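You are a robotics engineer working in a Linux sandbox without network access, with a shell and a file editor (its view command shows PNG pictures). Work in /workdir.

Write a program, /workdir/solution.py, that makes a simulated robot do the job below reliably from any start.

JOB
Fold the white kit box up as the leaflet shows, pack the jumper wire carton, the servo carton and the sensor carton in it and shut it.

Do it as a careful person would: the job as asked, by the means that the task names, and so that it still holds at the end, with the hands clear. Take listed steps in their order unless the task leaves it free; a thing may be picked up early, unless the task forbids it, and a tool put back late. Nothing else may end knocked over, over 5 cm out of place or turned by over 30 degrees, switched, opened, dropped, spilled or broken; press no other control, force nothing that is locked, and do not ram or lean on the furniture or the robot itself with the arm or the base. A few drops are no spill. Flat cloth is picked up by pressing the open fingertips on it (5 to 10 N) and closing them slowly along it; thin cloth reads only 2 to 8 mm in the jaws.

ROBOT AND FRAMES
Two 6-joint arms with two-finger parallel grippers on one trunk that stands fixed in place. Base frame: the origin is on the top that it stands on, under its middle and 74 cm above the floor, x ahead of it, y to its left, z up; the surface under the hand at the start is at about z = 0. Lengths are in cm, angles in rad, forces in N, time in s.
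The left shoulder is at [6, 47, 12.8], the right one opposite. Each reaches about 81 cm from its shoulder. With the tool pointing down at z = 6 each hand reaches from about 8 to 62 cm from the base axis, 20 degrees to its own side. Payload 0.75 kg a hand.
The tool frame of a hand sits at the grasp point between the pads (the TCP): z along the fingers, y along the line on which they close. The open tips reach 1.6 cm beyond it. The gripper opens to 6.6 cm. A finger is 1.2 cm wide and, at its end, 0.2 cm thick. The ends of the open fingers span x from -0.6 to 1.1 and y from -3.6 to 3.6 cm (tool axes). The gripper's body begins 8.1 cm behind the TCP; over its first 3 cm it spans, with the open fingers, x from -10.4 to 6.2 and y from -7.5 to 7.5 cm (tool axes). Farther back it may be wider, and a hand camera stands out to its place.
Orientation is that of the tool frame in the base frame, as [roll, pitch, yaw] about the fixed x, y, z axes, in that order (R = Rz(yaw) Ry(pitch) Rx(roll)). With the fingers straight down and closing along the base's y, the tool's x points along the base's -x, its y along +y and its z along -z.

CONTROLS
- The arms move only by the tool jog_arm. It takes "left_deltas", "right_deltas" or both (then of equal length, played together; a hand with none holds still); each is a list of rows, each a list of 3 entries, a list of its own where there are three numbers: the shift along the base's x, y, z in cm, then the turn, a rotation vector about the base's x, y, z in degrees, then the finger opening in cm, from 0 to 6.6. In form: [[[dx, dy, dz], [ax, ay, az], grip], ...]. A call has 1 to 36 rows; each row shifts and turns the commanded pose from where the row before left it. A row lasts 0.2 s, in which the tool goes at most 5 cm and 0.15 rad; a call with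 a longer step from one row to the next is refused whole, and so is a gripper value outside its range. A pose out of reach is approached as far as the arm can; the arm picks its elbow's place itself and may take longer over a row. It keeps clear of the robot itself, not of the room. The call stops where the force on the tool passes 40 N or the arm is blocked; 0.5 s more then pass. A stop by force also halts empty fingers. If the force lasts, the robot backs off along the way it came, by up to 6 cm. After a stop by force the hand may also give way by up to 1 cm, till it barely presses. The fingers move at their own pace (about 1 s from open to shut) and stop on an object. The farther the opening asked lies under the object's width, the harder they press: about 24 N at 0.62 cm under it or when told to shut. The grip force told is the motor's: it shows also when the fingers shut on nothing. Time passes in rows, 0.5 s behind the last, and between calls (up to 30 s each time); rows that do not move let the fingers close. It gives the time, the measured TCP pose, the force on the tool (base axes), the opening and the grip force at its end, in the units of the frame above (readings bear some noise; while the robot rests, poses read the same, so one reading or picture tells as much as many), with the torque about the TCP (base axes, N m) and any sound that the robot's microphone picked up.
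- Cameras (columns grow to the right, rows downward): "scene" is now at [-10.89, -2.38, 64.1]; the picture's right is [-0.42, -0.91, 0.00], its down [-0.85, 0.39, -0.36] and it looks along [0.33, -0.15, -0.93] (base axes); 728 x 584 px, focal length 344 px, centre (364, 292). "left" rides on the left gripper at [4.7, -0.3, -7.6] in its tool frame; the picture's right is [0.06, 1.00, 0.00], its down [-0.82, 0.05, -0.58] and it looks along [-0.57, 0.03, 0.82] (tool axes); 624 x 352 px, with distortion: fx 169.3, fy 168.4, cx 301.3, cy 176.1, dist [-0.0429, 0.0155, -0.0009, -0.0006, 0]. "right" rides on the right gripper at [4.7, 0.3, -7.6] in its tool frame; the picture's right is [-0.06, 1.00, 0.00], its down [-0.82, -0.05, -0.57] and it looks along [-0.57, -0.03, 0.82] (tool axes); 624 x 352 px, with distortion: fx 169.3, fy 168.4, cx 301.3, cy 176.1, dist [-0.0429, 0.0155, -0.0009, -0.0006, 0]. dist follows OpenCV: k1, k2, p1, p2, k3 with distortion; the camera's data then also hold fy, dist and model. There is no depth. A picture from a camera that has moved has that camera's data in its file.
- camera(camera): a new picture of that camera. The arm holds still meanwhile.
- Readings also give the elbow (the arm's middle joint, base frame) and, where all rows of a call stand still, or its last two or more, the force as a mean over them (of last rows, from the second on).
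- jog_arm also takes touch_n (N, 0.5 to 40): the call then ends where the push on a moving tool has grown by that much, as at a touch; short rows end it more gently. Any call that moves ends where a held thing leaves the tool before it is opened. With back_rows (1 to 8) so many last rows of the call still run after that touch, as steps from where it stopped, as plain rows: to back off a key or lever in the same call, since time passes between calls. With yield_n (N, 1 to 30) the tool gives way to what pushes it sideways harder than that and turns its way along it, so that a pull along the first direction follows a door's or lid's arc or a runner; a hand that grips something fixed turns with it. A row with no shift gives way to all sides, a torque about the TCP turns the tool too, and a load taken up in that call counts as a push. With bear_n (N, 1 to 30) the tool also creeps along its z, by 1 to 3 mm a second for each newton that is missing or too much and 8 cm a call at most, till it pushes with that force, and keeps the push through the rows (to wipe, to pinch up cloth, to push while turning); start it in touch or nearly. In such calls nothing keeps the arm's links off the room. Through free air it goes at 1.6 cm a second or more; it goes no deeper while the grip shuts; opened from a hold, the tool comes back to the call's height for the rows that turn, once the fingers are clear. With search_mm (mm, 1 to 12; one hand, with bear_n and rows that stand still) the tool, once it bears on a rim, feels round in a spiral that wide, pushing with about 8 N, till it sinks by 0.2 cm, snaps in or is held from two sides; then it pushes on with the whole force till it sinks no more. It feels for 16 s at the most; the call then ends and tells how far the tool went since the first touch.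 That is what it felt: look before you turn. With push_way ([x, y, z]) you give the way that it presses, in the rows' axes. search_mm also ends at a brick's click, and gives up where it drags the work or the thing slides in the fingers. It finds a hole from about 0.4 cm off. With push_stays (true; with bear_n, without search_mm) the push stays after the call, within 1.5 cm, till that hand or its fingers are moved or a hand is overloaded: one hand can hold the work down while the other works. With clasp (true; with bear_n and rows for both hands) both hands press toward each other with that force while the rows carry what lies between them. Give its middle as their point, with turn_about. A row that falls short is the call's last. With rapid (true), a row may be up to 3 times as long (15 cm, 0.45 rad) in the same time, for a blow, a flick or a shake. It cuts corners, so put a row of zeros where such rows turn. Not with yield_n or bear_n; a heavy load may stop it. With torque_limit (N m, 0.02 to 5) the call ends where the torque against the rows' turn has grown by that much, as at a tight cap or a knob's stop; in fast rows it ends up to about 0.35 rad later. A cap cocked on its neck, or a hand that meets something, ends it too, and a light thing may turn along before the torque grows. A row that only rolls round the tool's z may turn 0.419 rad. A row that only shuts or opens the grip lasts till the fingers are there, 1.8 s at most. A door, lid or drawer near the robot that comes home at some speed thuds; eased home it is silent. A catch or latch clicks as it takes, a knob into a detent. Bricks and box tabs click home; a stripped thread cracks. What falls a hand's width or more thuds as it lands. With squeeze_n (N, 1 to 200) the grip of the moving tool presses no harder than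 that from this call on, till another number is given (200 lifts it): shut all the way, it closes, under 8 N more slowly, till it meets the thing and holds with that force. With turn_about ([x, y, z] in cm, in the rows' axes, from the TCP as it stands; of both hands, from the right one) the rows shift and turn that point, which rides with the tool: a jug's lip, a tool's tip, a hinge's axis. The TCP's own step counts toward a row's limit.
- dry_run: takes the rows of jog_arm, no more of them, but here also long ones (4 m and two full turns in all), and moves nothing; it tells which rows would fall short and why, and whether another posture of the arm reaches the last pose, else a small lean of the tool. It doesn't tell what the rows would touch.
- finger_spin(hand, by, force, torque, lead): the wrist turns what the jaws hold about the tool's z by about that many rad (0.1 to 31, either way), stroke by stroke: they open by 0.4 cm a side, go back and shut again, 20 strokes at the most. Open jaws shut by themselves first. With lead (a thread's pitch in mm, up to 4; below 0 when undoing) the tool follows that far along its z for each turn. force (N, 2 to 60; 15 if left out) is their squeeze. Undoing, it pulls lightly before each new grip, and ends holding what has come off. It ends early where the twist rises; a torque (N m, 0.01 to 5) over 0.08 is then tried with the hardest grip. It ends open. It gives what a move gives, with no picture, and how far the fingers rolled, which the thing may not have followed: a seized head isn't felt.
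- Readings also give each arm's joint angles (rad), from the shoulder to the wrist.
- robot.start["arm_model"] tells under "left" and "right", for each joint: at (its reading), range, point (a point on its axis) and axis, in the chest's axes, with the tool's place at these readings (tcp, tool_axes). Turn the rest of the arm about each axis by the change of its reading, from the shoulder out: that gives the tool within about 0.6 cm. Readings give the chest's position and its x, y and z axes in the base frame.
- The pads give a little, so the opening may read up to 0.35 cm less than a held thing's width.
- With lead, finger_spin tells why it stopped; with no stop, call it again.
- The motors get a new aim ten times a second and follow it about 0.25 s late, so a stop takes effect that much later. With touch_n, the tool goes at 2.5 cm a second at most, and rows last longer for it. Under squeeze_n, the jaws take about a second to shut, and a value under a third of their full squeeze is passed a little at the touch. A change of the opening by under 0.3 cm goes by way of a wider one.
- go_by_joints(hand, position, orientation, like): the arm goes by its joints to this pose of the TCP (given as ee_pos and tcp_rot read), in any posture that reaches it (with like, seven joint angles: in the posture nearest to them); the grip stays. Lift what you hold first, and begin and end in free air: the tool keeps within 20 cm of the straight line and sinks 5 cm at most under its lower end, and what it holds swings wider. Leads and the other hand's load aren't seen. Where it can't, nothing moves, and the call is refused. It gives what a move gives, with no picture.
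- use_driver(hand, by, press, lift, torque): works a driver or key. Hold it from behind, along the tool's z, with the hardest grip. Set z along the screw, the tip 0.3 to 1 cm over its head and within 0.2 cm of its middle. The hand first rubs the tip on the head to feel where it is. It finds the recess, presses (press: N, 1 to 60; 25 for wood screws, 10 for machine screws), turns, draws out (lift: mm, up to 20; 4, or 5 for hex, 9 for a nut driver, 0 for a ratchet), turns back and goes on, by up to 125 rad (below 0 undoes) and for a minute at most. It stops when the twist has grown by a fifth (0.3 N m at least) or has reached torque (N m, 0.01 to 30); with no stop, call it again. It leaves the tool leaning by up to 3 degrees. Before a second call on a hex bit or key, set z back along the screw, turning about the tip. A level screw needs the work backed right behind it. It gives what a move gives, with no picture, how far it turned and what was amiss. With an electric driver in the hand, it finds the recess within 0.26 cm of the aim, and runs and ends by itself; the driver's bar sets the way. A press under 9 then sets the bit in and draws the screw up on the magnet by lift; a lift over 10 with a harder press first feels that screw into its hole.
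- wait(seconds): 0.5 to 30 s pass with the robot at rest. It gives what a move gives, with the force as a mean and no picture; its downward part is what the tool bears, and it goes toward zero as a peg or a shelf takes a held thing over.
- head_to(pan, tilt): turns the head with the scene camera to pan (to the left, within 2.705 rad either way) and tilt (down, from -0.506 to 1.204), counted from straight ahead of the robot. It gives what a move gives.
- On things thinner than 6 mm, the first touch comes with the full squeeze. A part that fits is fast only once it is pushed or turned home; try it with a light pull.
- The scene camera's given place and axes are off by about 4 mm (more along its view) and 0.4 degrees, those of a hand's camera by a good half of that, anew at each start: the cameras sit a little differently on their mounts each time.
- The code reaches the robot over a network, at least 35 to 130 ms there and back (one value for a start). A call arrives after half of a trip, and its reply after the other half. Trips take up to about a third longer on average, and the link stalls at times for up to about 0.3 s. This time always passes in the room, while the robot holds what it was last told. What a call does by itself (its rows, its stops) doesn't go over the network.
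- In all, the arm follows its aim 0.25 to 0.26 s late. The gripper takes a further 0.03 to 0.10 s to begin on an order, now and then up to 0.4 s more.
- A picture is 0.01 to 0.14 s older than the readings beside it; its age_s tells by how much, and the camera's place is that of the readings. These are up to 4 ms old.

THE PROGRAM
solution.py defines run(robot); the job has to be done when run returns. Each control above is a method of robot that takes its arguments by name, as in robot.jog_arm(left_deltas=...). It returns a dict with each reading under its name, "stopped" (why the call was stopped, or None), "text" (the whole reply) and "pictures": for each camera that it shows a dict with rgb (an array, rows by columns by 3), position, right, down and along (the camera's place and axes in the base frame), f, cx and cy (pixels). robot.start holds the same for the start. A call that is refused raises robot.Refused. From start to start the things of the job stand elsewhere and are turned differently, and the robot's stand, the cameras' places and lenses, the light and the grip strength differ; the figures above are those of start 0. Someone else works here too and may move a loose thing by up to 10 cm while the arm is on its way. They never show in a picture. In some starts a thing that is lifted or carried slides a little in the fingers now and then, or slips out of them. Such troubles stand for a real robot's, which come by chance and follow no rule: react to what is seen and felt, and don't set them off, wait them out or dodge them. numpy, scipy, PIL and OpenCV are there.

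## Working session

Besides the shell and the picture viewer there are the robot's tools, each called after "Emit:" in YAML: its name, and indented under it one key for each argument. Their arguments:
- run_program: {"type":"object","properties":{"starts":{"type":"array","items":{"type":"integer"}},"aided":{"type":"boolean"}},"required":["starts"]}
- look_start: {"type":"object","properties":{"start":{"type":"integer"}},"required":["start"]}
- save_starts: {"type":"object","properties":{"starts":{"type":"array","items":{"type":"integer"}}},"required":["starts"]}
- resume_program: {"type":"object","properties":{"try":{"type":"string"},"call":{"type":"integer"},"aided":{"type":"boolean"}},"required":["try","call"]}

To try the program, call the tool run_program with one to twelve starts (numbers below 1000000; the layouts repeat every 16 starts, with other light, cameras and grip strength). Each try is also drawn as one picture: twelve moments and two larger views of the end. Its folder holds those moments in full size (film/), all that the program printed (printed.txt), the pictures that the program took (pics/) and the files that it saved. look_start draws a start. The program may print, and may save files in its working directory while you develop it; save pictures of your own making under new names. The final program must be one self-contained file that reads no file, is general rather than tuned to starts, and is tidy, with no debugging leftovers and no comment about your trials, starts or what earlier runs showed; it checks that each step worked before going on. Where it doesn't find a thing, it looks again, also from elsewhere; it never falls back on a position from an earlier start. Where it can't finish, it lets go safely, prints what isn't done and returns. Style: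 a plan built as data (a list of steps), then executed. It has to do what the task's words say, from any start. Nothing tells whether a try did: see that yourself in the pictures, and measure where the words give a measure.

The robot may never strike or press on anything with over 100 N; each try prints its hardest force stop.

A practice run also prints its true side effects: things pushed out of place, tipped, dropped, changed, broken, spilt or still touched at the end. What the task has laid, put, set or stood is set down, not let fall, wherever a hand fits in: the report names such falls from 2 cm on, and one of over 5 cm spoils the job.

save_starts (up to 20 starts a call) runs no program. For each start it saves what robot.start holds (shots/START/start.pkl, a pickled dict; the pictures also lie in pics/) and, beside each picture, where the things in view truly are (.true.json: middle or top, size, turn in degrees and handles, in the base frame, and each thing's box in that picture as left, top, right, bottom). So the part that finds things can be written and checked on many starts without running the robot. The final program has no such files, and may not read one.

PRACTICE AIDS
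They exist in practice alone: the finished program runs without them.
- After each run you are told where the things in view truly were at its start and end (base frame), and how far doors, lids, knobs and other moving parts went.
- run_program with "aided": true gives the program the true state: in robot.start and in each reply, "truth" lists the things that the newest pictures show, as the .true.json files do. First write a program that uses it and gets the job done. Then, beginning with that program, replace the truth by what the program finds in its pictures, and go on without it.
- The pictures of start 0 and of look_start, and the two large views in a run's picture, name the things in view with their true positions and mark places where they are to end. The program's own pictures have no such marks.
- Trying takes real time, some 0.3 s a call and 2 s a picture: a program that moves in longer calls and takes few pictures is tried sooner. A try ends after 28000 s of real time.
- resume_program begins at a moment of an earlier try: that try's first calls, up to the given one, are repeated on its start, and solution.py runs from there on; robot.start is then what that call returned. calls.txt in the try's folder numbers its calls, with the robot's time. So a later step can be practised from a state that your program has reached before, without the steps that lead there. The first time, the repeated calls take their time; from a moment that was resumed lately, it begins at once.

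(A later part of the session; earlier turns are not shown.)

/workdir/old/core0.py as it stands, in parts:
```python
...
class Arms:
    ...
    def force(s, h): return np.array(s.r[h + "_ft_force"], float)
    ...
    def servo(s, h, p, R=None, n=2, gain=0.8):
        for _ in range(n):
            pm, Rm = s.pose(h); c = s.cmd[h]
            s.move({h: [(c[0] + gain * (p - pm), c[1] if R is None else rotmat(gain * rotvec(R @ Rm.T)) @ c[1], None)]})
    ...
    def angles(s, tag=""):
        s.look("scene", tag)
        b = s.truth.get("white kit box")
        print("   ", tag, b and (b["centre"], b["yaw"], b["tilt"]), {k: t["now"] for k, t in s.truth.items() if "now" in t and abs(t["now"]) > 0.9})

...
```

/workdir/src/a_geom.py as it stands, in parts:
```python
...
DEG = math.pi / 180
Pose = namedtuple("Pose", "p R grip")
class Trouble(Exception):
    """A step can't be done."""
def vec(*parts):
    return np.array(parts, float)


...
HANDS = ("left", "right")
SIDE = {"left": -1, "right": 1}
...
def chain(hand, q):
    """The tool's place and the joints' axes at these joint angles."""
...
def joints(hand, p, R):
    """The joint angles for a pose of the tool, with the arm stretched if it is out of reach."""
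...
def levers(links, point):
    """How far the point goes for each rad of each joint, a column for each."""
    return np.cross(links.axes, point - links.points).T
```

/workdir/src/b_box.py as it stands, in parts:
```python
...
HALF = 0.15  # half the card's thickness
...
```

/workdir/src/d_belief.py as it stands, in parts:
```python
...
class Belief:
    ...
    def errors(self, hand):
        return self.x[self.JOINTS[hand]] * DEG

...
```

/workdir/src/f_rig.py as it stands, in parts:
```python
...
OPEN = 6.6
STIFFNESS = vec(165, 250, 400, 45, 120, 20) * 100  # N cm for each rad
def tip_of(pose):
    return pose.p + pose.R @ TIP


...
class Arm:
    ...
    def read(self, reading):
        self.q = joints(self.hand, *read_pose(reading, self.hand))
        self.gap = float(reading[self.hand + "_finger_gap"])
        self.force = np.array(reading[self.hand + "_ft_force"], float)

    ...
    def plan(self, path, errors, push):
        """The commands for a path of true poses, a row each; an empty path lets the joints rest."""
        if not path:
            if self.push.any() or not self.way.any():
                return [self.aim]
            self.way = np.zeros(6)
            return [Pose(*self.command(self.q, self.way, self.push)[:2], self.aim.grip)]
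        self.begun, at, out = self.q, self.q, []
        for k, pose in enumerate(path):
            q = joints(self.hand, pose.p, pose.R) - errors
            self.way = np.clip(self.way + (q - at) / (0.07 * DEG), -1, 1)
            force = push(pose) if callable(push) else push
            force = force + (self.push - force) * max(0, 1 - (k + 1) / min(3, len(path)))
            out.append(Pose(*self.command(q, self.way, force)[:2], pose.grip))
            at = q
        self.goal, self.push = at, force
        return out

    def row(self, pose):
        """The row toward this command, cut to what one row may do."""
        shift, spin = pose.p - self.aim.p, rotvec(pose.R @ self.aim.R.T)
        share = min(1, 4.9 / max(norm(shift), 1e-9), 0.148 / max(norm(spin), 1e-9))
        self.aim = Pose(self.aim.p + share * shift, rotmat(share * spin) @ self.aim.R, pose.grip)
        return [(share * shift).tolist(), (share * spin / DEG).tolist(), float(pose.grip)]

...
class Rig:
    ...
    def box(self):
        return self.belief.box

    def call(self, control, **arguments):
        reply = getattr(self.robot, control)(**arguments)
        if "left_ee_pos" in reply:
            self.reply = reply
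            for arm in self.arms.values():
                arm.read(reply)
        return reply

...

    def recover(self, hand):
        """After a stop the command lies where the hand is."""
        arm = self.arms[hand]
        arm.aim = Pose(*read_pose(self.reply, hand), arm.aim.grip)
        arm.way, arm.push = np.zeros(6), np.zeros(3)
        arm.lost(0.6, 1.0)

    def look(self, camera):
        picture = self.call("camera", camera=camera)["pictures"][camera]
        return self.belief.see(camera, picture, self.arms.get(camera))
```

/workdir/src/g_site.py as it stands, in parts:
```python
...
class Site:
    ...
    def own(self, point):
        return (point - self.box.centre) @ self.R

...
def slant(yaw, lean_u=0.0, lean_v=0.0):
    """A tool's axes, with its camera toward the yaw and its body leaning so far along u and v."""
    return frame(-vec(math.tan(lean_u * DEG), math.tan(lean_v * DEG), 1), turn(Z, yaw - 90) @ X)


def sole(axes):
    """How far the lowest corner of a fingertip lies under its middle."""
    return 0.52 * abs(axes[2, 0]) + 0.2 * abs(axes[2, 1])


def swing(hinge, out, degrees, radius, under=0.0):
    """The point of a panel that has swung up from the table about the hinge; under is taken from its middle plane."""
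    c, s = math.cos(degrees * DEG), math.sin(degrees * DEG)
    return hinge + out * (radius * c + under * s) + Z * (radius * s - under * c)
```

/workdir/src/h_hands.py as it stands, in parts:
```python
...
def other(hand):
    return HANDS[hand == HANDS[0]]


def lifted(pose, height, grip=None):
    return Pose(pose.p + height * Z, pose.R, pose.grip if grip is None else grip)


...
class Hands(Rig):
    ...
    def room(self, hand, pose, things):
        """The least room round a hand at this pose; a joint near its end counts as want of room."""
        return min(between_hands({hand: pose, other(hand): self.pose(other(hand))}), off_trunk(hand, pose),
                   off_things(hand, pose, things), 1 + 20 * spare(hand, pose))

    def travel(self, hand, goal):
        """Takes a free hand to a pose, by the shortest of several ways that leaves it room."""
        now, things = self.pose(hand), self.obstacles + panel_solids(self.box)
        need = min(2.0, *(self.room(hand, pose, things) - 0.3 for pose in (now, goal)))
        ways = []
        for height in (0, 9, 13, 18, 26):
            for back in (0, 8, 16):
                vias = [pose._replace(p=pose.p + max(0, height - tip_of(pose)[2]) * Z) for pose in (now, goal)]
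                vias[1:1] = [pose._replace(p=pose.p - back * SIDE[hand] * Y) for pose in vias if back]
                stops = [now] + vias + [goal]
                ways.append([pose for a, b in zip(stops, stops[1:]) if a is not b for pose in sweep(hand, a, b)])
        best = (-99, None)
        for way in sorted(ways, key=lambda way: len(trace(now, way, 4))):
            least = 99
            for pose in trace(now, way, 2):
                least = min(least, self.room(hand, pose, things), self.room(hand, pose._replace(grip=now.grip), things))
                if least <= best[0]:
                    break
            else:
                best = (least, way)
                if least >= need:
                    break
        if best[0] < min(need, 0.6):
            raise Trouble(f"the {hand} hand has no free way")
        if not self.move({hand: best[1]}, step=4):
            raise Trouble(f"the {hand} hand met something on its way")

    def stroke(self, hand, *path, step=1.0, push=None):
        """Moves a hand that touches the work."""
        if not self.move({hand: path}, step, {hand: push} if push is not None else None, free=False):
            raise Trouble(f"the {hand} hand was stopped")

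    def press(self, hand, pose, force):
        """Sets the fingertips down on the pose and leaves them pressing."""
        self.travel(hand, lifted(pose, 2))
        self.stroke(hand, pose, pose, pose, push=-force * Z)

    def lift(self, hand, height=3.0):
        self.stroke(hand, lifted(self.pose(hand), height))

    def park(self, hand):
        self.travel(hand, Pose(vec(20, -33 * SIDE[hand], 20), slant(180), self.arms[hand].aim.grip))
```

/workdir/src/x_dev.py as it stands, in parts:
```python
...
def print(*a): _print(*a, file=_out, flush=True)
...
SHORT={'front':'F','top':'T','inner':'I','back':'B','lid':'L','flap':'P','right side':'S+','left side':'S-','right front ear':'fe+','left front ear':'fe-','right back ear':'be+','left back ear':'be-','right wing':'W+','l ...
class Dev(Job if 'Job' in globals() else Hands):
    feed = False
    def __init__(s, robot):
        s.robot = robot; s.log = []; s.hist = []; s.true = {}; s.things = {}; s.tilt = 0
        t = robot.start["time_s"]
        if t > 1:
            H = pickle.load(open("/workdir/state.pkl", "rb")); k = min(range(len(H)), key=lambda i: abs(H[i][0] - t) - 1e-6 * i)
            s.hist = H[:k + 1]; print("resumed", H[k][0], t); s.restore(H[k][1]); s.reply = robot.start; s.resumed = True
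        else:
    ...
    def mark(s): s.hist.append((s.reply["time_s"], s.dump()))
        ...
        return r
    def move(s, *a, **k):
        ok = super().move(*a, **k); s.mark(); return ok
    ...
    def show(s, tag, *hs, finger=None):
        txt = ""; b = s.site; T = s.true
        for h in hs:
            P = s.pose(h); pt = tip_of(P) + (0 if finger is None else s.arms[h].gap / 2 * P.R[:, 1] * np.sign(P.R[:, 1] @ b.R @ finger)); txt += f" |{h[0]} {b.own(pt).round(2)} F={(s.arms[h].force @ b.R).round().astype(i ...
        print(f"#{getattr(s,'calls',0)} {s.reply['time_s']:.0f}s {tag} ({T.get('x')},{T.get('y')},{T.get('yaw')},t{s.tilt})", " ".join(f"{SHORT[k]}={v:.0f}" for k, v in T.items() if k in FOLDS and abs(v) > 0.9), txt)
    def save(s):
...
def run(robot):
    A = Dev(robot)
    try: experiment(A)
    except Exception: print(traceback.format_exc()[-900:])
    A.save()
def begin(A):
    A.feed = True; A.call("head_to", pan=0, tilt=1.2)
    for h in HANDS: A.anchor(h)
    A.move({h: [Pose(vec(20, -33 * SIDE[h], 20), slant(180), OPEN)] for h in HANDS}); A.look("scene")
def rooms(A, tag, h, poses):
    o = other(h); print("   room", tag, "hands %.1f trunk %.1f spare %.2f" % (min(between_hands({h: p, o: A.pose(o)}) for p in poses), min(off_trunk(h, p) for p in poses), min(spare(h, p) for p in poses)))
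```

Emit:
run_program:
  starts: [12,13]
  aided: true

```text
start 12: the program ran to its end; ended at 266 s after 181 calls; force stops 0; side effects: none; picture: runs/020_start12/film.png
truly, at the start (base frame, cm): white kit box middle [23.5, -13.5, 0.2], turned 177.0 degrees; jumper wire carton middle [20.2, 21.8, 0.9], turned 170.0 degrees; white kit box inside top [23.5, -13.6, 0.3], turned 177.0 degrees; servo carton middle [29.6, 11.6, 1.0], turned 106.0 degrees; sensor carton middle [-0.1, 14.7, 1.0], turned 62.0 degrees; white kit box front wall middle [24.1, -2.3, 0.2], turned to -0.0 degrees (shut 90.0, open 0.0); white kit box left side middle [35.2, -14.0, 0.2], turned to 0.0 degrees (shut 90.0, open 0.0); white kit box left front ear middle [35.8, -2.8, 0.2], turned to -0.0 degrees (shut 90.0, open 0.0); white kit box wall top middle [24.2, 0.6, 0.2], turned to -0.0 degrees (shut 90.0, open 0.0); white kit box inner wall middle [24.3, 3.5, 0.2], turned to -0.0 degrees (shut 90.0, open 0.0); white kit box right side middle [11.8, -12.9, 0.2], turned to 0.0 degrees (shut 90.0, open 0.0); white kit box right front ear middle [12.4, -1.7, 0.2], turned to -0.0 degrees (shut 90.0, open 0.0); white kit box back wall middle [23.0, -24.7, 0.2], turned to -0.0 degrees (shut 90.0, open 0.0); white kit box left back ear middle [34.7, -25.2, 0.2], turned to 0.0 degrees (shut 90.0, open 0.0); white kit box right back ear middle [11.3, -24.1, 0.2], turned to 0.0 degrees (shut 90.0, open 0.0); white kit box lid middle [22.5, -35.4, 0.2], turned to 0.0 degrees (shut 90.0, open 0.0)
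truly, at the end (base frame, cm): white kit box middle [24.5, -13.9, 0.2], turned 178.0 degrees; jumper wire carton middle [20.2, 21.8, 0.9], turned 170.0 degrees; white kit box inside top [24.5, -14.1, 0.3], turned 178.0 degrees; servo carton middle [29.6, 11.6, 1.0], turned 106.0 degrees; sensor carton middle [-0.1, 14.7, 1.0], turned 62.0 degrees; white kit box left side middle [36.2, -14.3, 0.4], turned to 5.2 degrees (shut 90.0, open 0.0); white kit box front wall middle [24.9, -2.7, 0.2], turned to 0.1 degrees (shut 90.0, open 0.0); white kit box left front ear middle [36.6, -3.1, 0.4], turned to -0.0 degrees (shut 90.0, open 0.0); white kit box wall top middle [25.0, 0.2, 0.2], turned to -0.0 degrees (shut 90.0, open 0.0); white kit box back wall middle [24.1, -25.1, 0.2], turned to 0.0 degrees (shut 90.0, open 0.0); white kit box left back ear middle [35.8, -25.5, 0.4], turned to 0.0 degrees (shut 90.0, open 0.0); white kit box inner wall middle [25.1, 3.0, 0.2], turned to -0.0 degrees (shut 90.0, open 0.0); white kit box right side middle [12.8, -13.5, 0.2], turned to 0.2 degrees (shut 90.0, open 0.0); white kit box right front ear middle [13.2, -2.2, 0.2], turned to 0.1 degrees (shut 90.0, open 0.0); white kit box lid middle [23.7, -35.8, 0.2], turned to -0.0 degrees (shut 90.0, open 0.0); white kit box right lid wing middle [13.0, -35.7, 0.2], turned to 0.0 degrees (shut 90.0, open 0.0)
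truly, parts that move: white kit box front wall turns from 90 (shut) to 0 (open) degrees: -0 at the start, -0 to 0.1 on the way, 0.1 at the end; white kit box left side turns from 90 (shut) to 0 (open) degrees: 0 at the start, 0 to 19.7 on the way, 5.2 at the end; white kit box left front ear turns from 90 (shut) to 0 (open) degrees: -0 at the start, -0 to -0 on the way, -0 at the end; white kit box wall top turns from 90 (shut) to 0 (open) degrees: -0 at the start, -0 to -0 on the way, -0 at the end; white kit box inner wall turns from 90 (shut) to 0 (open) degrees: -0 at the start, -0 to -0 on the way, -0 at the end; white kit box right side turns from 90 (shut) to 0 (open) degrees: 0 at the start, 0 to 11.5 on the way, 0.2 at the end; white kit box right front ear turns from 90 (shut) to 0 (open) degrees: -0 at the start, -0 to 0.1 on the way, 0.1 at the end; white kit box back wall turns from 90 (shut) to 0 (open) degrees: -0 at the start, -0 to 0.2 on the way, 0 at the end

start 13: the program ran to its end; ended at 281 s after 181 calls; force stops 0; side effects: none; picture: runs/020_start13/film.png
truly, at the start (base frame, cm): white kit box middle [18.2, 14.4, 0.2], turned -1.0 degrees; jumper wire carton middle [11.3, -16.4, 0.9], turned -61.0 degrees; white kit box inside top [18.2, 14.6, 0.3], turned -1.0 degrees; servo carton middle [1.3, -18.0, 1.0], turned -139.0 degrees; sensor carton middle [31.7, -15.8, 1.0], turned 161.0 degrees; box leaflet middle [48.7, 17.8, 13.3], turned -70.0 degrees; white kit box right side middle [29.9, 14.3, 0.2], turned to 0.0 degrees (shut 90.0, open 0.0); white kit box right front ear middle [29.8, 3.0, 0.2], turned to -0.0 degrees (shut 90.0, open 0.0); white kit box inner wall middle [18.0, -2.5, 0.2],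 turned to -0.0 degrees (shut 90.0, open 0.0); white kit box right back ear middle [30.1, 25.5, 0.2], turned to 0.0 degrees (shut 90.0, open 0.0); white kit box front wall middle [18.1, 3.2, 0.2], turned to -0.0 degrees (shut 90.0, open 0.0); white kit box wall top middle [18.0, 0.3, 0.2], turned to -0.0 degrees (shut 90.0, open 0.0); white kit box back wall middle [18.4, 25.7, 0.2], turned to -0.0 degrees (shut 90.0, open 0.0); label printer power button middle [48.1, -40.2, 8.3], slid to -0.0 (shut 0.0, open 0.2); white kit box right lid wing middle [29.2, 36.6, 0.2], turned to 0.0 degrees (shut 90.0, open 0.0); white kit box left side middle [6.5, 14.6, 0.2], turned to 0.0 degrees (shut 90.0, open 0.0)
truly, at the end (base frame, cm): white kit box middle [17.9, 14.7, 0.2], turned -1.0 degrees; jumper wire carton middle [11.3, -16.4, 0.9], turned -61.0 degrees; white kit box inside top [17.9, 14.9, 0.3], turned -1.0 degrees; servo carton middle [1.3, -18.0, 1.0], turned -139.0 degrees; sensor carton middle [31.7, -15.8, 1.0], turned 161.0 degrees; white kit box right side middle [29.6, 14.5, 0.2], turned to 0.1 degrees (shut 90.0, open 0.0); white kit box front wall middle [17.7, 3.5, 0.2], turned to 0.1 degrees (shut 90.0, open 0.0); white kit box right front ear middle [29.4, 3.3, 0.2], turned to 0.1 degrees (shut 90.0, open 0.0); white kit box back wall middle [18.0, 25.9, 0.2], turned to 0.0 degrees (shut 90.0, open 0.0); white kit box wall top middle [17.7, 0.6, 0.2], turned to -0.0 degrees (shut 90.0, open 0.0); white kit box right back ear middle [29.7, 25.7, 0.2], turned to 0.2 degrees (shut 90.0, open 0.0); white kit box left side middle [6.2, 14.8, 0.2], turned to 1.0 degrees (shut 90.0, open 0.0); white kit box inner wall middle [17.7, -2.3, 0.2], turned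 to -0.0 degrees (shut 90.0, open 0.0); white kit box left front ear middle [6.0, 3.6, 0.2], turned to 0.0 degrees (shut 90.0, open 0.0); white kit box lid middle [18.2, 36.6, 0.2], turned to -0.0 degrees (shut 90.0, open 0.0); white kit box left back ear middle [6.3, 26.0, 0.2], turned to 0.1 degrees (shut 90.0, open 0.0)
truly, parts that move: white kit box right side turns from 90 (shut) to 0 (open) degrees: 0 at the start, -0.1 to 12.6 on the way, 0.1 at the end; white kit box right front ear turns from 90 (shut) to 0 (open) degrees: -0 at the start, -0 to 0.1 on the way, 0.1 at the end; white kit box inner wall turns from 90 (shut) to 0 (open) degrees: -0 at the start, -0 to -0 on the way, -0 at the end; white kit box right back ear turns from 90 (shut) to 0 (open) degrees: 0 at the start, 0 to 0.3 on the way, 0.2 at the end; white kit box front wall turns from 90 (shut) to 0 (open) degrees: -0 at the start, -0 to 0.1 on the way, 0.1 at the end; white kit box wall top turns from 90 (shut) to 0 (open) degrees: -0 at the start, -0 to -0 on the way, -0 at the end; white kit box back wall turns from 90 (shut) to 0 (open) degrees: -0 at the start, -0 to 0.2 on the way, 0 at the end; label printer power button slides from 0 (shut) to 2 (open) mm: -0 at the start, -0 to -0 on the way, -0 at the end
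```

```bash
cd /workdir && ./last
```

```text
== /workdir/runs/020_start12
#7 13s hold (23.6,-13.7,177.0,t0)   |l [-5.41 -1.48  0.75] F=[ 0 -1 34] g=6.6
s1 lu8 lv0 pre6 dn1: 0.38/-0.15 -0.20/-0.41 F[12. -5.] -0.27/0.48 slid 0.0 ANG 10.9
s1 lu8 lv0 pre12 dn1: 0.56/-0.07 -0.27/-0.38 F[12. -6.] -0.32/0.69 slid -0.2 ANG 12.2
s1 lu8 lv0 pre12 dn6: 0.52/-0.06 -0.21/-0.36 F[18. -5.] -0.28/0.84 slid -0.2 ANG 13.4
s1 lu8 lv0 pre9 dn-2: 0.41/-0.14 -0.15/-0.01 F[17. -5.] -0.23/0.83 slid 0.0 ANG 11.7
s1 lu22 lv0 pre6 dn1: 0.54/-0.22 -0.32/-0.32 F[18. -5.] -0.38/0.48 slid 0.0 ANG 11.9
s1 lu22 lv0 pre12 dn1: 0.47/-0.19 -0.21/-0.29 F[18. -5.] -0.34/0.79 slid 0.0 ANG 13.4
s1 lu22 lv0 pre12 dn6: 0.44/-0.25 -0.38/-0.58 F[18. -4.] -0.50/0.68 slid 0.0 ANG 15.4
s1 lu22 lv0 pre9 dn-2: 0.39/-0.20 -0.36/-0.01 F[13. -6.] -0.46/0.69 slid 0.0 ANG 14.3
s1 lu22 lv20 pre6 dn1: 0.63/-0.24 -0.25/-0.34 F[15. -5.] -0.40/0.68 slid 0.0 ANG 15.2
s1 lu22 lv20 pre12 dn1: 0.44/-0.28 -0.31/0.07 F[12. -6.] -0.49/0.88 slid 0.0 ANG 17.6
s1 lu22 lv20 pre12 dn6: 0.42/-0.13 -0.25/-0.28 F[18. -4.] -0.40/0.79 slid 0.0 ANG 15.5
s1 lu22 lv20 pre9 dn-2: 0.68/-0.14 -0.23/0.26 F[18. -4.] -0.37/0.94 slid 0.0 ANG 16.2
s1 lu45 lv0 pre6 dn1: 0.53/-0.37 -0.76/-0.37 F[16. -4.] -0.76/0.52 slid 0.0 ANG 12.4
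s1 lu45 lv0 pre12 dn1: 0.64/-0.29 -0.79/-0.60 F[19. -9.] -0.77/0.09 slid 0.0 ANG 7.7
s1 lu45 lv0 pre12 dn6: 0.54/-0.14 -0.79/-0.69 F[15. -8.] -0.93/0.55 slid 0.0 ANG 13.5
s1 lu45 lv0 pre9 dn-2: 0.67/-0.33 -0.80/-0.08 F[19. -5.] -0.92/0.43 slid 0.0 ANG 11.9
s1 lu45 lv20 pre6 dn1: 0.49/-0.38 -0.58/-0.38 F[16. -5.] -0.60/0.38 slid 0.0 ANG 13.7
s1 lu45 lv20 pre12 dn1: 0.60/-0.25 -0.76/-0.35 F[20. -7.] -0.79/0.07 slid 0.0 ANG 11.9
s1 lu45 lv20 pre12 dn6: 0.60/-0.29 -0.79/-0.81 F[20. -7.] -0.97/0.73 slid 0.0 ANG 19.7
s1 lu45 lv20 pre9 dn-2: 0.62/-0.35 -0.67/-0.20 F[10. -5.] -0.92/0.60 slid 0.0 ANG 18.1
#116 170s hold (23.3,-14.0,176.0,t0) S-=5  |l [ 4.79 -1.43  0.68] F=[-3 -4 30] g=6.5
s-1 lu8 lv0 pre6 dn1: 0.54/0.03 -0.07/0.05 F[-9.  9.] -0.09/0.92 slid -0.1 ANG 9.8
s-1 lu8 lv0 pre12 dn1: 0.52/0.06 -0.03/0.07 F[-12.  -4.] -0.13/1.06 slid -0.6 ANG 11.0
s-1 lu8 lv0 pre12 dn6: 0.52/0.02 -0.05/0.06 F[-13.   8.] -0.13/0.97 slid -0.1 ANG 10.1
s-1 lu8 lv0 pre9 dn-2: 0.65/0.02 -0.06/0.07 F[-9.  5.] -0.09/1.05 slid -0.1 ANG 11.0
s-1 lu22 lv0 pre6 dn1: 0.48/0.06 -0.03/0.08 F[-9.  1.] -0.90/1.22 slid 0.0 ANG 0.6
s-1 lu22 lv0 pre12 dn1: 0.64/0.03 -0.06/0.08 F[-14.  -4.] -1.43/1.32 slid -0.1 ANG 0.0
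s-1 lu22 lv0 pre12 dn6: 0.49/0.03 -0.08/0.05 F[-14.  -1.] -1.54/1.38 slid -0.1 ANG 0.4
s-1 lu22 lv0 pre9 dn-2: 0.63/0.05 0.01/0.05 F[-15.   6.] -0.09/0.94 slid 0.0 ANG 10.1
s-1 lu22 lv20 pre6 dn1: 0.80/0.07 -0.01/0.10 F[-8.  8.] -0.73/1.24 slid 0.0 ANG 0.9
s-1 lu22 lv20 pre12 dn1: 0.57/0.08 -0.01/0.09 F[-12.  -7.] -0.17/1.04 slid -0.1 ANG 11.5
s-1 lu22 lv20 pre12 dn6: 0.57/0.08 -0.06/0.08 F[-11.   2.] -1.16/1.20 slid -0.1 ANG 0.0
s-1 lu22 lv20 pre9 dn-2: 0.52/0.09 0.01/0.06 F[-12.   6.] -1.11/1.16 slid 0.0 ANG 0.2
== /workdir/runs/020_start13
#7 14s hold (18.2,14.6,-1.0,t0)   |r [-5.15 -1.8   0.02] F=[-2 -7 27] g=6.6
s1 lu8 lv0 pre6 dn1: 0.43/-0.10 -0.06/-0.10 F[15.  1.] -0.09/0.57 slid 0.0 ANG 6.2
s1 lu8 lv0 pre12 dn1: 0.40/-0.09 -0.10/-0.10 F[21. -0.] -0.11/0.64 slid -0.2 ANG 7.5
s1 lu8 lv0 pre12 dn6: 0.41/-0.11 -0.08/-0.08 F[22.  2.] -0.13/0.80 slid -0.1 ANG 8.9
s1 lu8 lv0 pre9 dn-2: 0.47/-0.09 -0.14/0.03 F[19. -4.] -0.17/0.87 slid 0.0 ANG 9.7
s1 lu22 lv0 pre6 dn1: 0.41/-0.18 -0.08/-0.17 F[19. -3.] -0.96/0.84 slid 0.0 ANG 1.0
s1 lu22 lv0 pre12 dn1: 0.48/-0.15 -0.13/-0.14 F[21. -5.] -0.15/0.87 slid -0.1 ANG 11.6
s1 lu22 lv0 pre12 dn6: 0.48/-0.15 -0.07/-0.15 F[24. -0.] -1.48/1.06 slid 0.0 ANG 0.5
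s1 lu22 lv0 pre9 dn-2: 0.53/-0.17 -0.11/0.02 F[19. -4.] -1.03/1.04 slid -0.1 ANG -0.0
s1 lu22 lv20 pre6 dn1: 0.52/-0.06 -0.02/-0.06 F[18. -2.] -0.77/1.09 slid -0.1 ANG 0.7
s1 lu22 lv20 pre12 dn1: 0.51/-0.07 0.03/-0.01 F[23. -4.] -0.13/1.09 slid -0.1 ANG 12.6
s1 lu22 lv20 pre12 dn6: 0.44/-0.06 -0.05/-0.08 F[15. -5.] -1.54/0.97 slid -0.1 ANG -0.0
s1 lu22 lv20 pre9 dn-2: 0.46/-0.08 -0.01/0.17 F[18. -5.] -0.77/1.15 slid 0.0 ANG -0.0
s1 lu45 lv0 pre6 dn1: 0.29/0.26 -0.01/-0.03 F[21. -2.] -0.04/0.72 slid 0.0 ANG 7.8
s1 lu45 lv0 pre12 dn1: 0.38/0.18 -0.06/-0.02 F[27. -4.] -0.14/0.95 slid 0.0 ANG 10.9
s1 lu45 lv0 pre12 dn6: 0.40/0.14 -0.06/-0.10 F[26. -1.] -0.06/0.83 slid -0.1 ANG 9.9
s1 lu45 lv0 pre9 dn-2: 0.33/-0.08 0.00/0.02 F[25. -4.] -0.10/0.93 slid 0.0 ANG 11.0
s1 lu45 lv20 pre6 dn1: 0.52/0.24 -0.01/-0.06 F[20. -4.] -0.66/1.07 slid 0.0 ANG -0.0
s1 lu45 lv20 pre12 dn1: 0.49/-0.06 -0.01/0.05 F[23. -5.] -0.17/1.02 slid 0.0 ANG 10.2
s1 lu45 lv20 pre12 dn6: 0.43/-0.04 -0.06/-0.06 F[23. -1.] -0.18/0.91 slid 0.0 ANG 8.7
s1 lu45 lv20 pre9 dn-2: 0.52/-0.03 -0.17/0.16 F[16. -3.] -0.98/1.09 slid 0.0 ANG -0.0
#116 178s hold (17.5,14.9,0.0,t0)   |r [ 5.05 -1.76  0.22] F=[ 3 -3 29] g=6.6
s-1 lu8 lv0 pre6 dn1: 0.56/-0.14 -0.07/0.02 F[-7. -6.] -0.85/1.19 slid 0.0 ANG 1.1
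s-1 lu8 lv0 pre12 dn1: 0.54/-0.14 -0.10/0.10 F[-10.  -6.] -0.13/0.99 slid -0.3 ANG 13.5
s-1 lu8 lv0 pre12 dn6: 0.55/-0.15 -0.08/-0.13 F[-15.  -5.] -0.18/1.01 slid -0.1 ANG 13.1
s-1 lu8 lv0 pre9 dn-2: 0.61/-0.14 -0.05/0.07 F[-12.  -6.] -1.10/1.20 slid 0.0 ANG 0.0
s-1 lu22 lv0 pre6 dn1: 0.61/-0.11 -0.07/0.04 F[-9. -4.] -0.87/1.20 slid 0.0 ANG 0.0
s-1 lu22 lv0 pre12 dn1: 0.58/-0.11 -0.09/-0.06 F[-15.  -6.] -1.42/1.26 slid 0.0 ANG 0.2
s-1 lu22 lv0 pre12 dn6: 0.61/-0.12 -0.07/-0.10 F[-16.  -3.] -1.14/1.27 slid -0.1 ANG 0.0
s-1 lu22 lv0 pre9 dn-2: 0.60/-0.15 -1.08/0.36 F[-2. -6.] -1.19/1.32 slid 0.0 ANG 0.0
s-1 lu22 lv20 pre6 dn1: 0.55/-0.07 -0.07/0.06 F[-9. -3.] -0.79/1.14 slid 0.0 ANG 0.0
s-1 lu22 lv20 pre12 dn1: 0.58/-0.08 -0.06/-0.04 F[-15.  -2.] -1.25/1.08 slid 0.0 ANG 0.8
s-1 lu22 lv20 pre12 dn6: 0.66/-0.08 -0.09/-0.08 F[-16.  -0.] -0.19/0.96 slid 0.0 ANG 12.2
s-1 lu22 lv20 pre9 dn-2: 0.57/-0.06 -0.09/-0.01 F[-11.   2.] -1.00/1.12 slid 0.0 ANG 1.0
```

```bash
cd /workdir
cat > src/i_fold.py <<'E'

# ---------------------------------------------------------------- folding

class Folder(Hands):
    """The moves that fold the box."""

    def fingertip(self, hand, way=None):
        """Where the fingertips are at the box: their middle, or the tip of the finger on that side."""
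        pose, site = self.pose(hand), self.site
        across = pose.R[:, 1] * (0 if way is None else np.sign(pose.R[:, 1] @ site.R @ way))
        return site.own(tip_of(pose) + self.arms[hand].gap / 2 * across)

    def hold(self, hand, u, v, force=20, lean=30, grip=0.0):
        """Holds the card down with the fingertips."""
        way = -1 if hand == self.site.front else 1
        axes = slant(90 * way, 0, lean * way)
        self.press(hand, self.site.pose(vec(u, v, 2 * HALF + sole(axes)), axes, grip), force)

    def scoop(self, hand, hinge, out, width, axes, top, preload=11):
        """Raises a flat panel: a fingertip on the table presses against its edge and takes it along.
        axes gives the tool's axes for each angle of the panel."""
        def pose(degrees, radius, off=0.0):
            point = swing(hinge, out, degrees, radius, HALF - sole(axes(0))) + off
            return self.site.pose(point, axes(degrees), OPEN, out)

        def arc(angles, off):
            inward = [preload * self.site.R @ (hinge - swing(hinge, out, a, 1)) for a in angles]
            self.stroke(hand, *[pose(a, width, off) for a in angles], push=inward)
            way = self.fingertip(hand, out) - off - hinge
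            self.show(f"arc {angles[-1]:.0f} {math.hypot(way @ out, way[2]) - width:.2f}", hand, finger=out)
            return math.hypot(way @ out, way[2]) > width - 0.45

        for _ in range(8):
            self.travel(hand, lifted(pose(0, width + 0.55), 2))
            self.look(hand)
            self.stroke(hand, *[pose(0, width + 0.55)] * 2, step=0.7, push=-3 * Z)
            self.stroke(hand, *[pose(0, width)] * 4, push=-preload * self.site.R @ out - 3 * Z)
            off = out * ((self.fingertip(hand, out) - hinge) @ out - width)
            self.show("pressed", hand, finger=out)
            if off @ out > -0.6 and arc(np.arange(2, 15, 2), off):
                arc(np.arange(18, top + 1, 6), off)
                self.stroke(hand, pose(top, width + 1.5), step=0.7)
                return
            self.lift(hand, 1.5)
        raise Trouble("a panel's edge can't be caught")

    def fold_side(self, s, rest=0):
        site, out = self.site, s * X
        self.hold(site.front, -4.5 * s, 0.5)
        hinge = vec(9.15 * s, self.fingertip(site.front)[1], HALF)
        self.scoop(site.back, hinge, out, 5.11, lambda a: slant(90, s * (6 + 0.22 * a), 0.15 * a), 90)

        def pose(degrees, radius, under):
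            return self.site.pose(swing(hinge, out, degrees, radius, under), slant(90, 26 * s, 14), 3.0, out)

        self.show("up")
        self.stroke(site.back, pose(75, 7, 0), pose(45, 7, 0), pose(28, 6.5, 0), pose(28, 5, 0.3), step=2)
        self.stroke(site.back, *[pose(a, 4, 0.1) for a in np.linspace(50, 140, 12)])
        self.show("over", site.back, finger=out)
        for k in range(rest): self.call("wait", seconds=30)
        self.stroke(site.back, *[pose(a, 4, 0.25) for a in np.linspace(130, 60, 6)], pose(60, 7, 0.5), step=2)
        self.show("off", site.back, finger=out)
E
python3 - <<'E'
s=open('/workdir/src/f_rig.py').read()
s=s.replace("force = push(pose) if callable(push) else push","force = pushes[(k * len(pushes)) // len(path)]").replace("        self.begun, at, out = self.q, self.q, []\n","        self.begun, at, out, pushes = self.q, self.q, [], np.reshape(push, (-1, 3))\n")
open('/workdir/src/f_rig.py','w').write(s)
s=open('/workdir/src/x_dev.py').read()
s=s.replace('''{SHORT[k]}={v:.0f}''','''{SHORT[k]}={v:.1f}''').replace('''Job if 'Job' in globals() else Hands''','''Job if 'Job' in globals() else Folder''').replace("abs(v) > 0.9","abs(v) > 1.5")
open('/workdir/src/x_dev.py','w').write(s)
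E
cat > exp/e6.py <<'E'
def experiment(A):
    begin(A); S = A.site; F, L = S.front, S.back
    for s, rest in ((1, 3), (-1, 0)):
        A.fold_side(s, rest)
        A.lift(L, 6); A.look(L)
        for w in (1, 5, 20): A.call("wait", seconds=w); A.show("later")
        A.park(L); A.lift(F, 5); A.show("free")
    A.park(F); A.look("scene")
    for k in range(2): A.call("wait", seconds=30); A.show("later")
E
./mk e6
```

```text
(no output)
```

Emit:
run_program:
  starts: [13]
  aided: true

```text
start 13: the program ran to its end; ended at 26 s after 13 calls; force stops 1, the hardest at 40 N; side effects: pack box is still touched; picture: runs/021_start13/film.png
truly, at the start (base frame, cm): white kit box middle [18.2, 14.4, 0.2], turned -1.0 degrees; jumper wire carton middle [11.3, -16.4, 0.9], turned -61.0 degrees; white kit box inside top [18.2, 14.6, 0.3], turned -1.0 degrees; servo carton middle [1.3, -18.0, 1.0], turned -139.0 degrees; sensor carton middle [31.7, -15.8, 1.0], turned 161.0 degrees; box leaflet middle [48.7, 17.8, 13.3], turned -70.0 degrees; white kit box right side middle [29.9, 14.3, 0.2], turned to 0.0 degrees (shut 90.0, open 0.0); white kit box right front ear middle [29.8, 3.0, 0.2], turned to -0.0 degrees (shut 90.0, open 0.0); white kit box inner wall middle [18.0, -2.5, 0.2], turned to -0.0 degrees (shut 90.0, open 0.0); white kit box right back ear middle [30.1, 25.5, 0.2], turned to 0.0 degrees (shut 90.0, open 0.0); white kit box front wall middle [18.1, 3.2, 0.2], turned to -0.0 degrees (shut 90.0, open 0.0); white kit box wall top middle [18.0, 0.3, 0.2], turned to -0.0 degrees (shut 90.0, open 0.0); white kit box back wall middle [18.4, 25.7, 0.2], turned to -0.0 degrees (shut 90.0, open 0.0); label printer power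 button middle [48.1, -40.2, 8.3], slid to -0.0 (shut 0.0, open 0.2); white kit box right lid wing middle [29.2, 36.6, 0.2], turned to 0.0 degrees (shut 90.0, open 0.0); white kit box left side middle [6.5, 14.6, 0.2], turned to 0.0 degrees (shut 90.0, open 0.0)
truly, at the end (base frame, cm): white kit box middle [17.4, 14.9, 0.2], turned -1.0 degrees; jumper wire carton middle [11.3, -16.4, 0.9], turned -61.0 degrees; white kit box inside top [17.4, 15.0, 0.3], turned -1.0 degrees; servo carton middle [1.3, -18.0, 1.0], turned -139.0 degrees; sensor carton middle [31.7, -15.8, 1.0], turned 161.0 degrees; white kit box right side middle [29.1, 14.6, 0.2], turned to 0.0 degrees (shut 90.0, open 0.0); white kit box left side middle [5.7, 15.1, 0.2], turned to 0.4 degrees (shut 90.0, open 0.0); white kit box right front ear middle [28.8, 3.4, 0.2], turned to 0.0 degrees (shut 90.0, open 0.0); white kit box right back ear middle [29.3, 25.8, 0.2], turned to 0.0 degrees (shut 90.0, open 0.0); white kit box back wall middle [17.6, 26.1, 0.2], turned to -0.0 degrees (shut 90.0, open 0.0); white kit box front wall middle [17.1, 3.6, 0.2], turned to 0.2 degrees (shut 90.0, open 0.0); white kit box left back ear middle [5.9, 26.3, 0.2], turned to 0.4 degrees (shut 90.0, open 0.0); white kit box left front ear middle [5.4, 3.9, 0.2], turned to 0.3 degrees (shut 90.0, open 0.0); white kit box wall top middle [17.1, 0.7, 0.2], turned to -0.0 degrees (shut 90.0, open 0.0); white kit box inner wall middle [17.0, -2.1, 0.2], turned to 0.0 degrees (shut 90.0, open 0.0); box leaflet middle [48.7, 17.8, 13.3], turned -70.0 degrees
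truly, parts that move: white kit box right side turns from 90 (shut) to 0 (open) degrees: 0 at the start, 0 to 7.1 on the way, 0 at the end; white kit box right front ear turns from 90 (shut) to 0 (open) degrees: -0 at the start, -0 to -0 on the way, 0 at the end; white kit box inner wall turns from 90 (shut) to 0 (open) degrees: -0 at the start, -0 to -0 on the way, 0 at the end; white kit box right back ear turns from 90 (shut) to 0 (open) degrees: 0 at the start, 0 to 0 on the way, 0 at the end; white kit box front wall turns from 90 (shut) to 0 (open) degrees: -0 at the start, -0 to 0.2 on the way, 0.2 at the end; white kit box wall top turns from 90 (shut) to 0 (open) degrees: -0 at the start, -0 to -0 on the way, -0 at the end; white kit box back wall turns from 90 (shut) to 0 (open) degrees: -0 at the start, -0 to 0.1 on the way, -0 at the end; label printer power button slides from 0 (shut) to 2 (open) mm: -0 at the start, -0 to -0 on the way, -0 at the end
```

```bash
cd /workdir && ./last
```

```text
== /workdir/runs/021_start13
#11 22s pressed (18.3,14.7,-1.0,t0)   |l [14.18 -0.02 -0.  ] F=[20 -8  4] g=6.6
#12 24s arc 14 0.01 (17.8,14.8,-1.0,t0) S+=7.1  |l [14.17 -0.22  0.63] F=[ 8  1 -9] g=6.6
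   ! 25.4 ['stopped in row 3 (right hand): the force on the tool passed its limit at 40 N (the readings are from after the stop); the commanded pose is now the me']
k (most recent call last):
  File "solution.py", line 994, in run
    try: experiment(A)
         ~~~~~~~~~~^^^
  File "solution.py", line 1006, in experiment
    A.fold_side(s, rest)
    ~~~~~~~~~~~^^^^^^^^^
  File "solution.py", line 900, in fold_side
    self.scoop(site.back, hinge, out, 5.11, lambda a: slant(90, s * (6 + 0.22 * a), 0.15 * a), 90)
    ~~~~~~~~~~^^^^^^^^^^^^^^^^^^^^^^^^^^^^^^^^^^^^^^^^^^^^^^^^^^^^^^^^^^^^^^^^^^^^^^^^^^^^^^^^^^^^
  File "solution.py", line 890, in scoop
    arc(np.arange(18, top + 1, 6), off)
    ~~~^^^^^^^^^^^^^^^^^^^^^^^^^^^^^^^^
  File "solution.py", line 877, in arc
    self.stroke(hand, *[pose(a, width, off) for a in angles], push=inward)
    ~~~~~~~~~~~^^^^^^^^^^^^^^^^^^^^^^^^^^^^^^^^^^^^^^^^^^^^^^^^^^^^^^^^^^^
  File "solution.py", line 838, in stroke
    raise Trouble(f"the {hand} hand was stopped")
<run_path>.Trouble: the left hand was stopped
```

```bash
cd /workdir && python3 - <<'E'
s=open('/workdir/src/f_rig.py').read()
s=s.replace('''    def recover(self, hand):''','''    def bear(self, hand, extra):
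        """Lets a hand that rests on something push by so much more."""
        arm = self.arms[hand]
        links = chain(hand, arm.q)
        q = joints(hand, arm.aim.p, arm.aim.R) + extra @ levers(links, tip_of(links)) / STIFFNESS
        arm.push = arm.push + extra
        self.call("jog_arm", **{hand + "_deltas": [arm.row(Pose(*chain(hand, q)[:2], arm.aim.grip))]})

    def limber(self):
        """Moves all joints to and fro, to learn how they trail."""
        middle = {hand: arm.q + self.belief.errors(hand) for hand, arm in self.arms.items()}
        for way in (1, -1, 1, -1):
            turns = way * DEG * vec(-2, 2, -2, 2, 2, 2)
            self.move({hand: [Pose(*chain(hand, q + turns)[:2], OPEN)] for hand, q in middle.items()}, step=1.5)

    def recover(self, hand):''')
open('/workdir/src/f_rig.py','w').write(s)
s=open('/workdir/src/h_hands.py').read()
s=s.replace('''        self.stroke(hand, pose, pose, pose, push=-force * Z)
''','''        self.stroke(hand, pose, pose, pose, push=(8 - force) * Z)
        for _ in range(2):
            missing = force - self.arms[hand].force[2]
            if abs(missing) > 2.5:
                self.bear(hand, -np.clip(missing, -10, 10) * Z)
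''')
open('/workdir/src/h_hands.py','w').write(s)
s=open('/workdir/src/x_dev.py').read()
s=s.replace('''slant(180), OPEN)] for h in HANDS}); A.look("scene")''','''slant(180), OPEN)] for h in HANDS}); A.look("scene")
    A.move({h: [Pose(vec(18, -14 * SIDE[h], 14), slant(180), OPEN)] for h in HANDS}); A.limber(); print("servo", *[a.servo[:12] / DEG for a in A.arms.values()])''')
s=s.replace("print(traceback.format_exc()[-900:])",'print("\\n".join(l for l in traceback.format_exc().split("\\n") if "~~" not in l and "^^" not in l)[-600:])')
s=s.replace('''    def move(s, *a, **k):''','''    def bear(s, *a): super().bear(*a); s.mark()
    def move(s, *a, **k):''')
open('/workdir/src/x_dev.py','w').write(s)
s=open('/workdir/src/i_fold.py').read()
s=s.replace("force=20","force=21").replace('''        hinge = vec(9.15 * s, self.fingertip''','''        self.show("hold", site.front)
        hinge = vec(9.15 * s, self.fingertip''').replace("preload=11","preload=10").replace('''self.show("pressed", hand, finger=out)''','''self.show("pressed", hand, other(hand), finger=out)''')
open('/workdir/src/i_fold.py','w').write(s)
E
./mk e6
```

```text
(no output)
```

Emit:
run_program:
  starts: [13]
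  aided: true

```text
start 13: the program ran to its end; ended at 16 s after 11 calls; force stops 1, the hardest at 40 N; side effects: none; picture: runs/022_start13/film.png
truly, at the start (base frame, cm): white kit box middle [18.2, 14.4, 0.2], turned -1.0 degrees; jumper wire carton middle [11.3, -16.4, 0.9], turned -61.0 degrees; white kit box inside top [18.2, 14.6, 0.3], turned -1.0 degrees; servo carton middle [1.3, -18.0, 1.0], turned -139.0 degrees; sensor carton middle [31.7, -15.8, 1.0], turned 161.0 degrees; box leaflet middle [48.7, 17.8, 13.3], turned -70.0 degrees; white kit box right side middle [29.9, 14.3, 0.2], turned to 0.0 degrees (shut 90.0, open 0.0); white kit box right front ear middle [29.8, 3.0, 0.2], turned to -0.0 degrees (shut 90.0, open 0.0); white kit box inner wall middle [18.0, -2.5, 0.2], turned to -0.0 degrees (shut 90.0, open 0.0); white kit box right back ear middle [30.1, 25.5, 0.2], turned to 0.0 degrees (shut 90.0, open 0.0); white kit box front wall middle [18.1, 3.2, 0.2], turned to -0.0 degrees (shut 90.0, open 0.0); white kit box wall top middle [18.0, 0.3, 0.2], turned to -0.0 degrees (shut 90.0, open 0.0); white kit box back wall middle [18.4, 25.7, 0.2], turned to -0.0 degrees (shut 90.0, open 0.0); label printer power button middle [48.1, -40.2, 8.3], slid to -0.0 (shut 0.0, open 0.2); white kit box right lid wing middle [29.2, 36.6, 0.2], turned to 0.0 degrees (shut 90.0, open 0.0); white kit box left side middle [6.5, 14.6, 0.2], turned to 0.0 degrees (shut 90.0, open 0.0)
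truly, at the end (base frame, cm): white kit box middle [18.2, 14.4, 0.2], turned -1.0 degrees; jumper wire carton middle [11.3, -16.4, 0.9], turned -61.0 degrees; white kit box inside top [18.2, 14.6, 0.3], turned -1.0 degrees; servo carton middle [1.3, -18.0, 1.0], turned -139.0 degrees; sensor carton middle [31.7, -15.8, 1.0], turned 161.0 degrees; white kit box front wall middle [18.1, 3.2, 0.2], turned to -0.0 degrees (shut 90.0, open 0.0); white kit box wall top middle [18.0, 0.3, 0.2], turned to -0.0 degrees (shut 90.0, open 0.0); white kit box inner wall middle [18.0, -2.5, 0.2], turned to -0.0 degrees (shut 90.0, open 0.0); white kit box left front ear middle [6.4, 3.3, 0.2], turned to -0.0 degrees (shut 90.0, open 0.0); white kit box right front ear middle [29.8, 3.0, 0.2], turned to -0.0 degrees (shut 90.0, open 0.0); white kit box left side middle [6.5, 14.6, 0.2], turned to 0.0 degrees (shut 90.0, open 0.0); white kit box back wall middle [18.4, 25.7, 0.2], turned to -0.0 degrees (shut 90.0, open 0.0); white kit box right side middle [29.9, 14.3, 0.2], turned to 0.0 degrees (shut 90.0, open 0.0); white kit box left back ear middle [6.7, 25.8, 0.2], turned to 0.0 degrees (shut 90.0, open 0.0); white kit box right back ear middle [30.1, 25.5, 0.2], turned to 0.0 degrees (shut 90.0, open 0.0); white kit box lid middle [18.5, 36.4, 0.2], turned to 0.0 degrees (shut 90.0, open 0.0)
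truly, parts that move: white kit box right side turns from 90 (shut) to 0 (open) degrees: 0 at the start, 0 to 0 on the way, 0 at the end; white kit box right front ear turns from 90 (shut) to 0 (open) degrees: -0 at the start, -0 to -0 on the way, -0 at the end; white kit box inner wall turns from 90 (shut) to 0 (open) degrees: -0 at the start, -0 to -0 on the way, -0 at the end; white kit box right back ear turns from 90 (shut) to 0 (open) degrees: 0 at the start, 0 to 0 on the way, 0 at the end; white kit box front wall turns from 90 (shut) to 0 (open) degrees: -0 at the start, -0 to -0 on the way, -0 at the end; white kit box wall top turns from 90 (shut) to 0 (open) degrees: -0 at the start, -0 to -0 on the way, -0 at the end; white kit box back wall turns from 90 (shut) to 0 (open) degrees: -0 at the start, -0 to -0 on the way, -0 at the end; label printer power button slides from 0 (shut) to 2 (open) mm: -0 at the start, -0 to -0 on the way, -0 at the end
```

```bash
cd /workdir && ./last
```

```text
== /workdir/runs/022_start13
servo [ 0.2   0.87  0.49  0.21  0.29  0.24  0.   -1.06 -0.43 -0.81 -0.4   0.  ] [ 0.21  0.85  0.54  0.19  0.29  0.24  0.   -1.08 -0.41 -0.8  -0.41  0.  ]
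   ! 15.4 ['stopped in row 14 (right hand): the force on the tool passed its limit at 40 N (the readings are from after the stop); the commanded pose is now the m']
t):
  File "solution.py", line 1015, in run
    try: experiment(A)
  File "solution.py", line 1028, in experiment
    A.fold_side(s, rest)
  File "solution.py", line 917, in fold_side
    self.hold(site.front, -4.5 * s, 0.5)
  File "solution.py", line 885, in hold
    self.press(hand, self.site.pose(vec(u, v, 2 * HALF + sole(axes)), axes, grip), force)
  File "solution.py", line 857, in press
    self.travel(hand, lifted(pose, 2))
  File "solution.py", line 848, in travel
    raise Trouble(f"the {hand} hand met something on its way")
<run_path>.Trouble: the right hand met something on its way
```

```bash
cd /workdir && python3 - <<'E'
s=open('/workdir/src/f_rig.py').read()
s=s[:s.index("    def limber")]+s[s.index("    def recover"):]
open('/workdir/src/f_rig.py','w').write(s)
s=open('/workdir/src/x_dev.py').read()
s=s[:s.index("    A.move({h: [Pose(vec(18, -14")]+s[s.index("def rooms"):]
open('/workdir/src/x_dev.py','w').write(s)
s=open('/workdir/src/h_hands.py').read()
s=s.replace('''        ways = []
''','''        if self.room(hand, goal, self.obstacles) < 0.2:
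            raise Trouble(f"the {hand} hand has no room where it has to go")
        ways = []
''')
open('/workdir/src/h_hands.py','w').write(s)
E
./mk e6
```

```text
(no output)
```

Emit:
run_program:
  starts: [13]
  aided: true

```text
start 13: the program ran to its end; ended at 27 s after 14 calls; force stops 1, the hardest at 40 N; side effects: none; picture: runs/023_start13/film.png
truly, at the start (base frame, cm): white kit box middle [18.2, 14.4, 0.2], turned -1.0 degrees; jumper wire carton middle [11.3, -16.4, 0.9], turned -61.0 degrees; white kit box inside top [18.2, 14.6, 0.3], turned -1.0 degrees; servo carton middle [1.3, -18.0, 1.0], turned -139.0 degrees; sensor carton middle [31.7, -15.8, 1.0], turned 161.0 degrees; box leaflet middle [48.7, 17.8, 13.3], turned -70.0 degrees; white kit box right side middle [29.9, 14.3, 0.2], turned to 0.0 degrees (shut 90.0, open 0.0); white kit box right front ear middle [29.8, 3.0, 0.2], turned to -0.0 degrees (shut 90.0, open 0.0); white kit box inner wall middle [18.0, -2.5, 0.2], turned to -0.0 degrees (shut 90.0, open 0.0); white kit box right back ear middle [30.1, 25.5, 0.2], turned to 0.0 degrees (shut 90.0, open 0.0); white kit box front wall middle [18.1, 3.2, 0.2], turned to -0.0 degrees (shut 90.0, open 0.0); white kit box wall top middle [18.0, 0.3, 0.2], turned to -0.0 degrees (shut 90.0, open 0.0); white kit box back wall middle [18.4, 25.7, 0.2], turned to -0.0 degrees (shut 90.0, open 0.0); label printer power button middle [48.1, -40.2, 8.3], slid to -0.0 (shut 0.0, open 0.2); white kit box right lid wing middle [29.2, 36.6, 0.2], turned to 0.0 degrees (shut 90.0, open 0.0); white kit box left side middle [6.5, 14.6, 0.2], turned to 0.0 degrees (shut 90.0, open 0.0)
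truly, at the end (base frame, cm): white kit box middle [17.5, 14.8, 0.2], turned -1.0 degrees; jumper wire carton middle [11.3, -16.4, 0.9], turned -61.0 degrees; white kit box inside top [17.5, 15.0, 0.3], turned -1.0 degrees; servo carton middle [1.3, -18.0, 1.0], turned -139.0 degrees; sensor carton middle [31.7, -15.8, 1.0], turned 161.0 degrees; white kit box right side middle [29.2, 14.7, 0.2], turned to 0.5 degrees (shut 90.0, open 0.0); white kit box left side middle [5.8, 15.0, 0.2], turned to 0.4 degrees (shut 90.0, open 0.0); white kit box right front ear middle [29.0, 3.4, 0.2], turned to -0.0 degrees (shut 90.0, open 0.0); white kit box right back ear middle [29.4, 25.8, 0.2], turned to 0.1 degrees (shut 90.0, open 0.0); white kit box back wall middle [17.7, 26.1, 0.2], turned to 0.0 degrees (shut 90.0, open 0.0); white kit box front wall middle [17.3, 3.6, 0.2], turned to 0.0 degrees (shut 90.0, open 0.0); white kit box left back ear middle [6.0, 26.2, 0.2], turned to 0.4 degrees (shut 90.0, open 0.0); white kit box left front ear middle [5.6, 3.8, 0.2], turned to 0.1 degrees (shut 90.0, open 0.0); white kit box wall top middle [17.3, 0.7, 0.2], turned to -0.0 degrees (shut 90.0, open 0.0); white kit box inner wall middle [17.2, -2.1, 0.2], turned to 0.0 degrees (shut 90.0, open 0.0); box leaflet middle [48.7, 17.8, 13.3], turned -70.0 degrees
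truly, parts that move: white kit box right side turns from 90 (shut) to 0 (open) degrees: 0 at the start, 0 to 8.2 on the way, 0.5 at the end; white kit box right front ear turns from 90 (shut) to 0 (open) degrees: -0 at the start, -0 to -0 on the way, -0 at the end; white kit box inner wall turns from 90 (shut) to 0 (open) degrees: -0 at the start, -0 to -0 on the way, 0 at the end; white kit box right back ear turns from 90 (shut) to 0 (open) degrees: 0 at the start, 0 to 0.1 on the way, 0.1 at the end; white kit box front wall turns from 90 (shut) to 0 (open) degrees: -0 at the start, -0 to 0.1 on the way, 0 at the end; white kit box wall top turns from 90 (shut) to 0 (open) degrees: -0 at the start, -0 to -0 on the way, -0 at the end; white kit box back wall turns from 90 (shut) to 0 (open) degrees: -0 at the start, -0 to 0.1 on the way, 0 at the end; label printer power button slides from 0 (shut) to 2 (open) mm: -0 at the start, -0 to -0 on the way, -0 at the end
```

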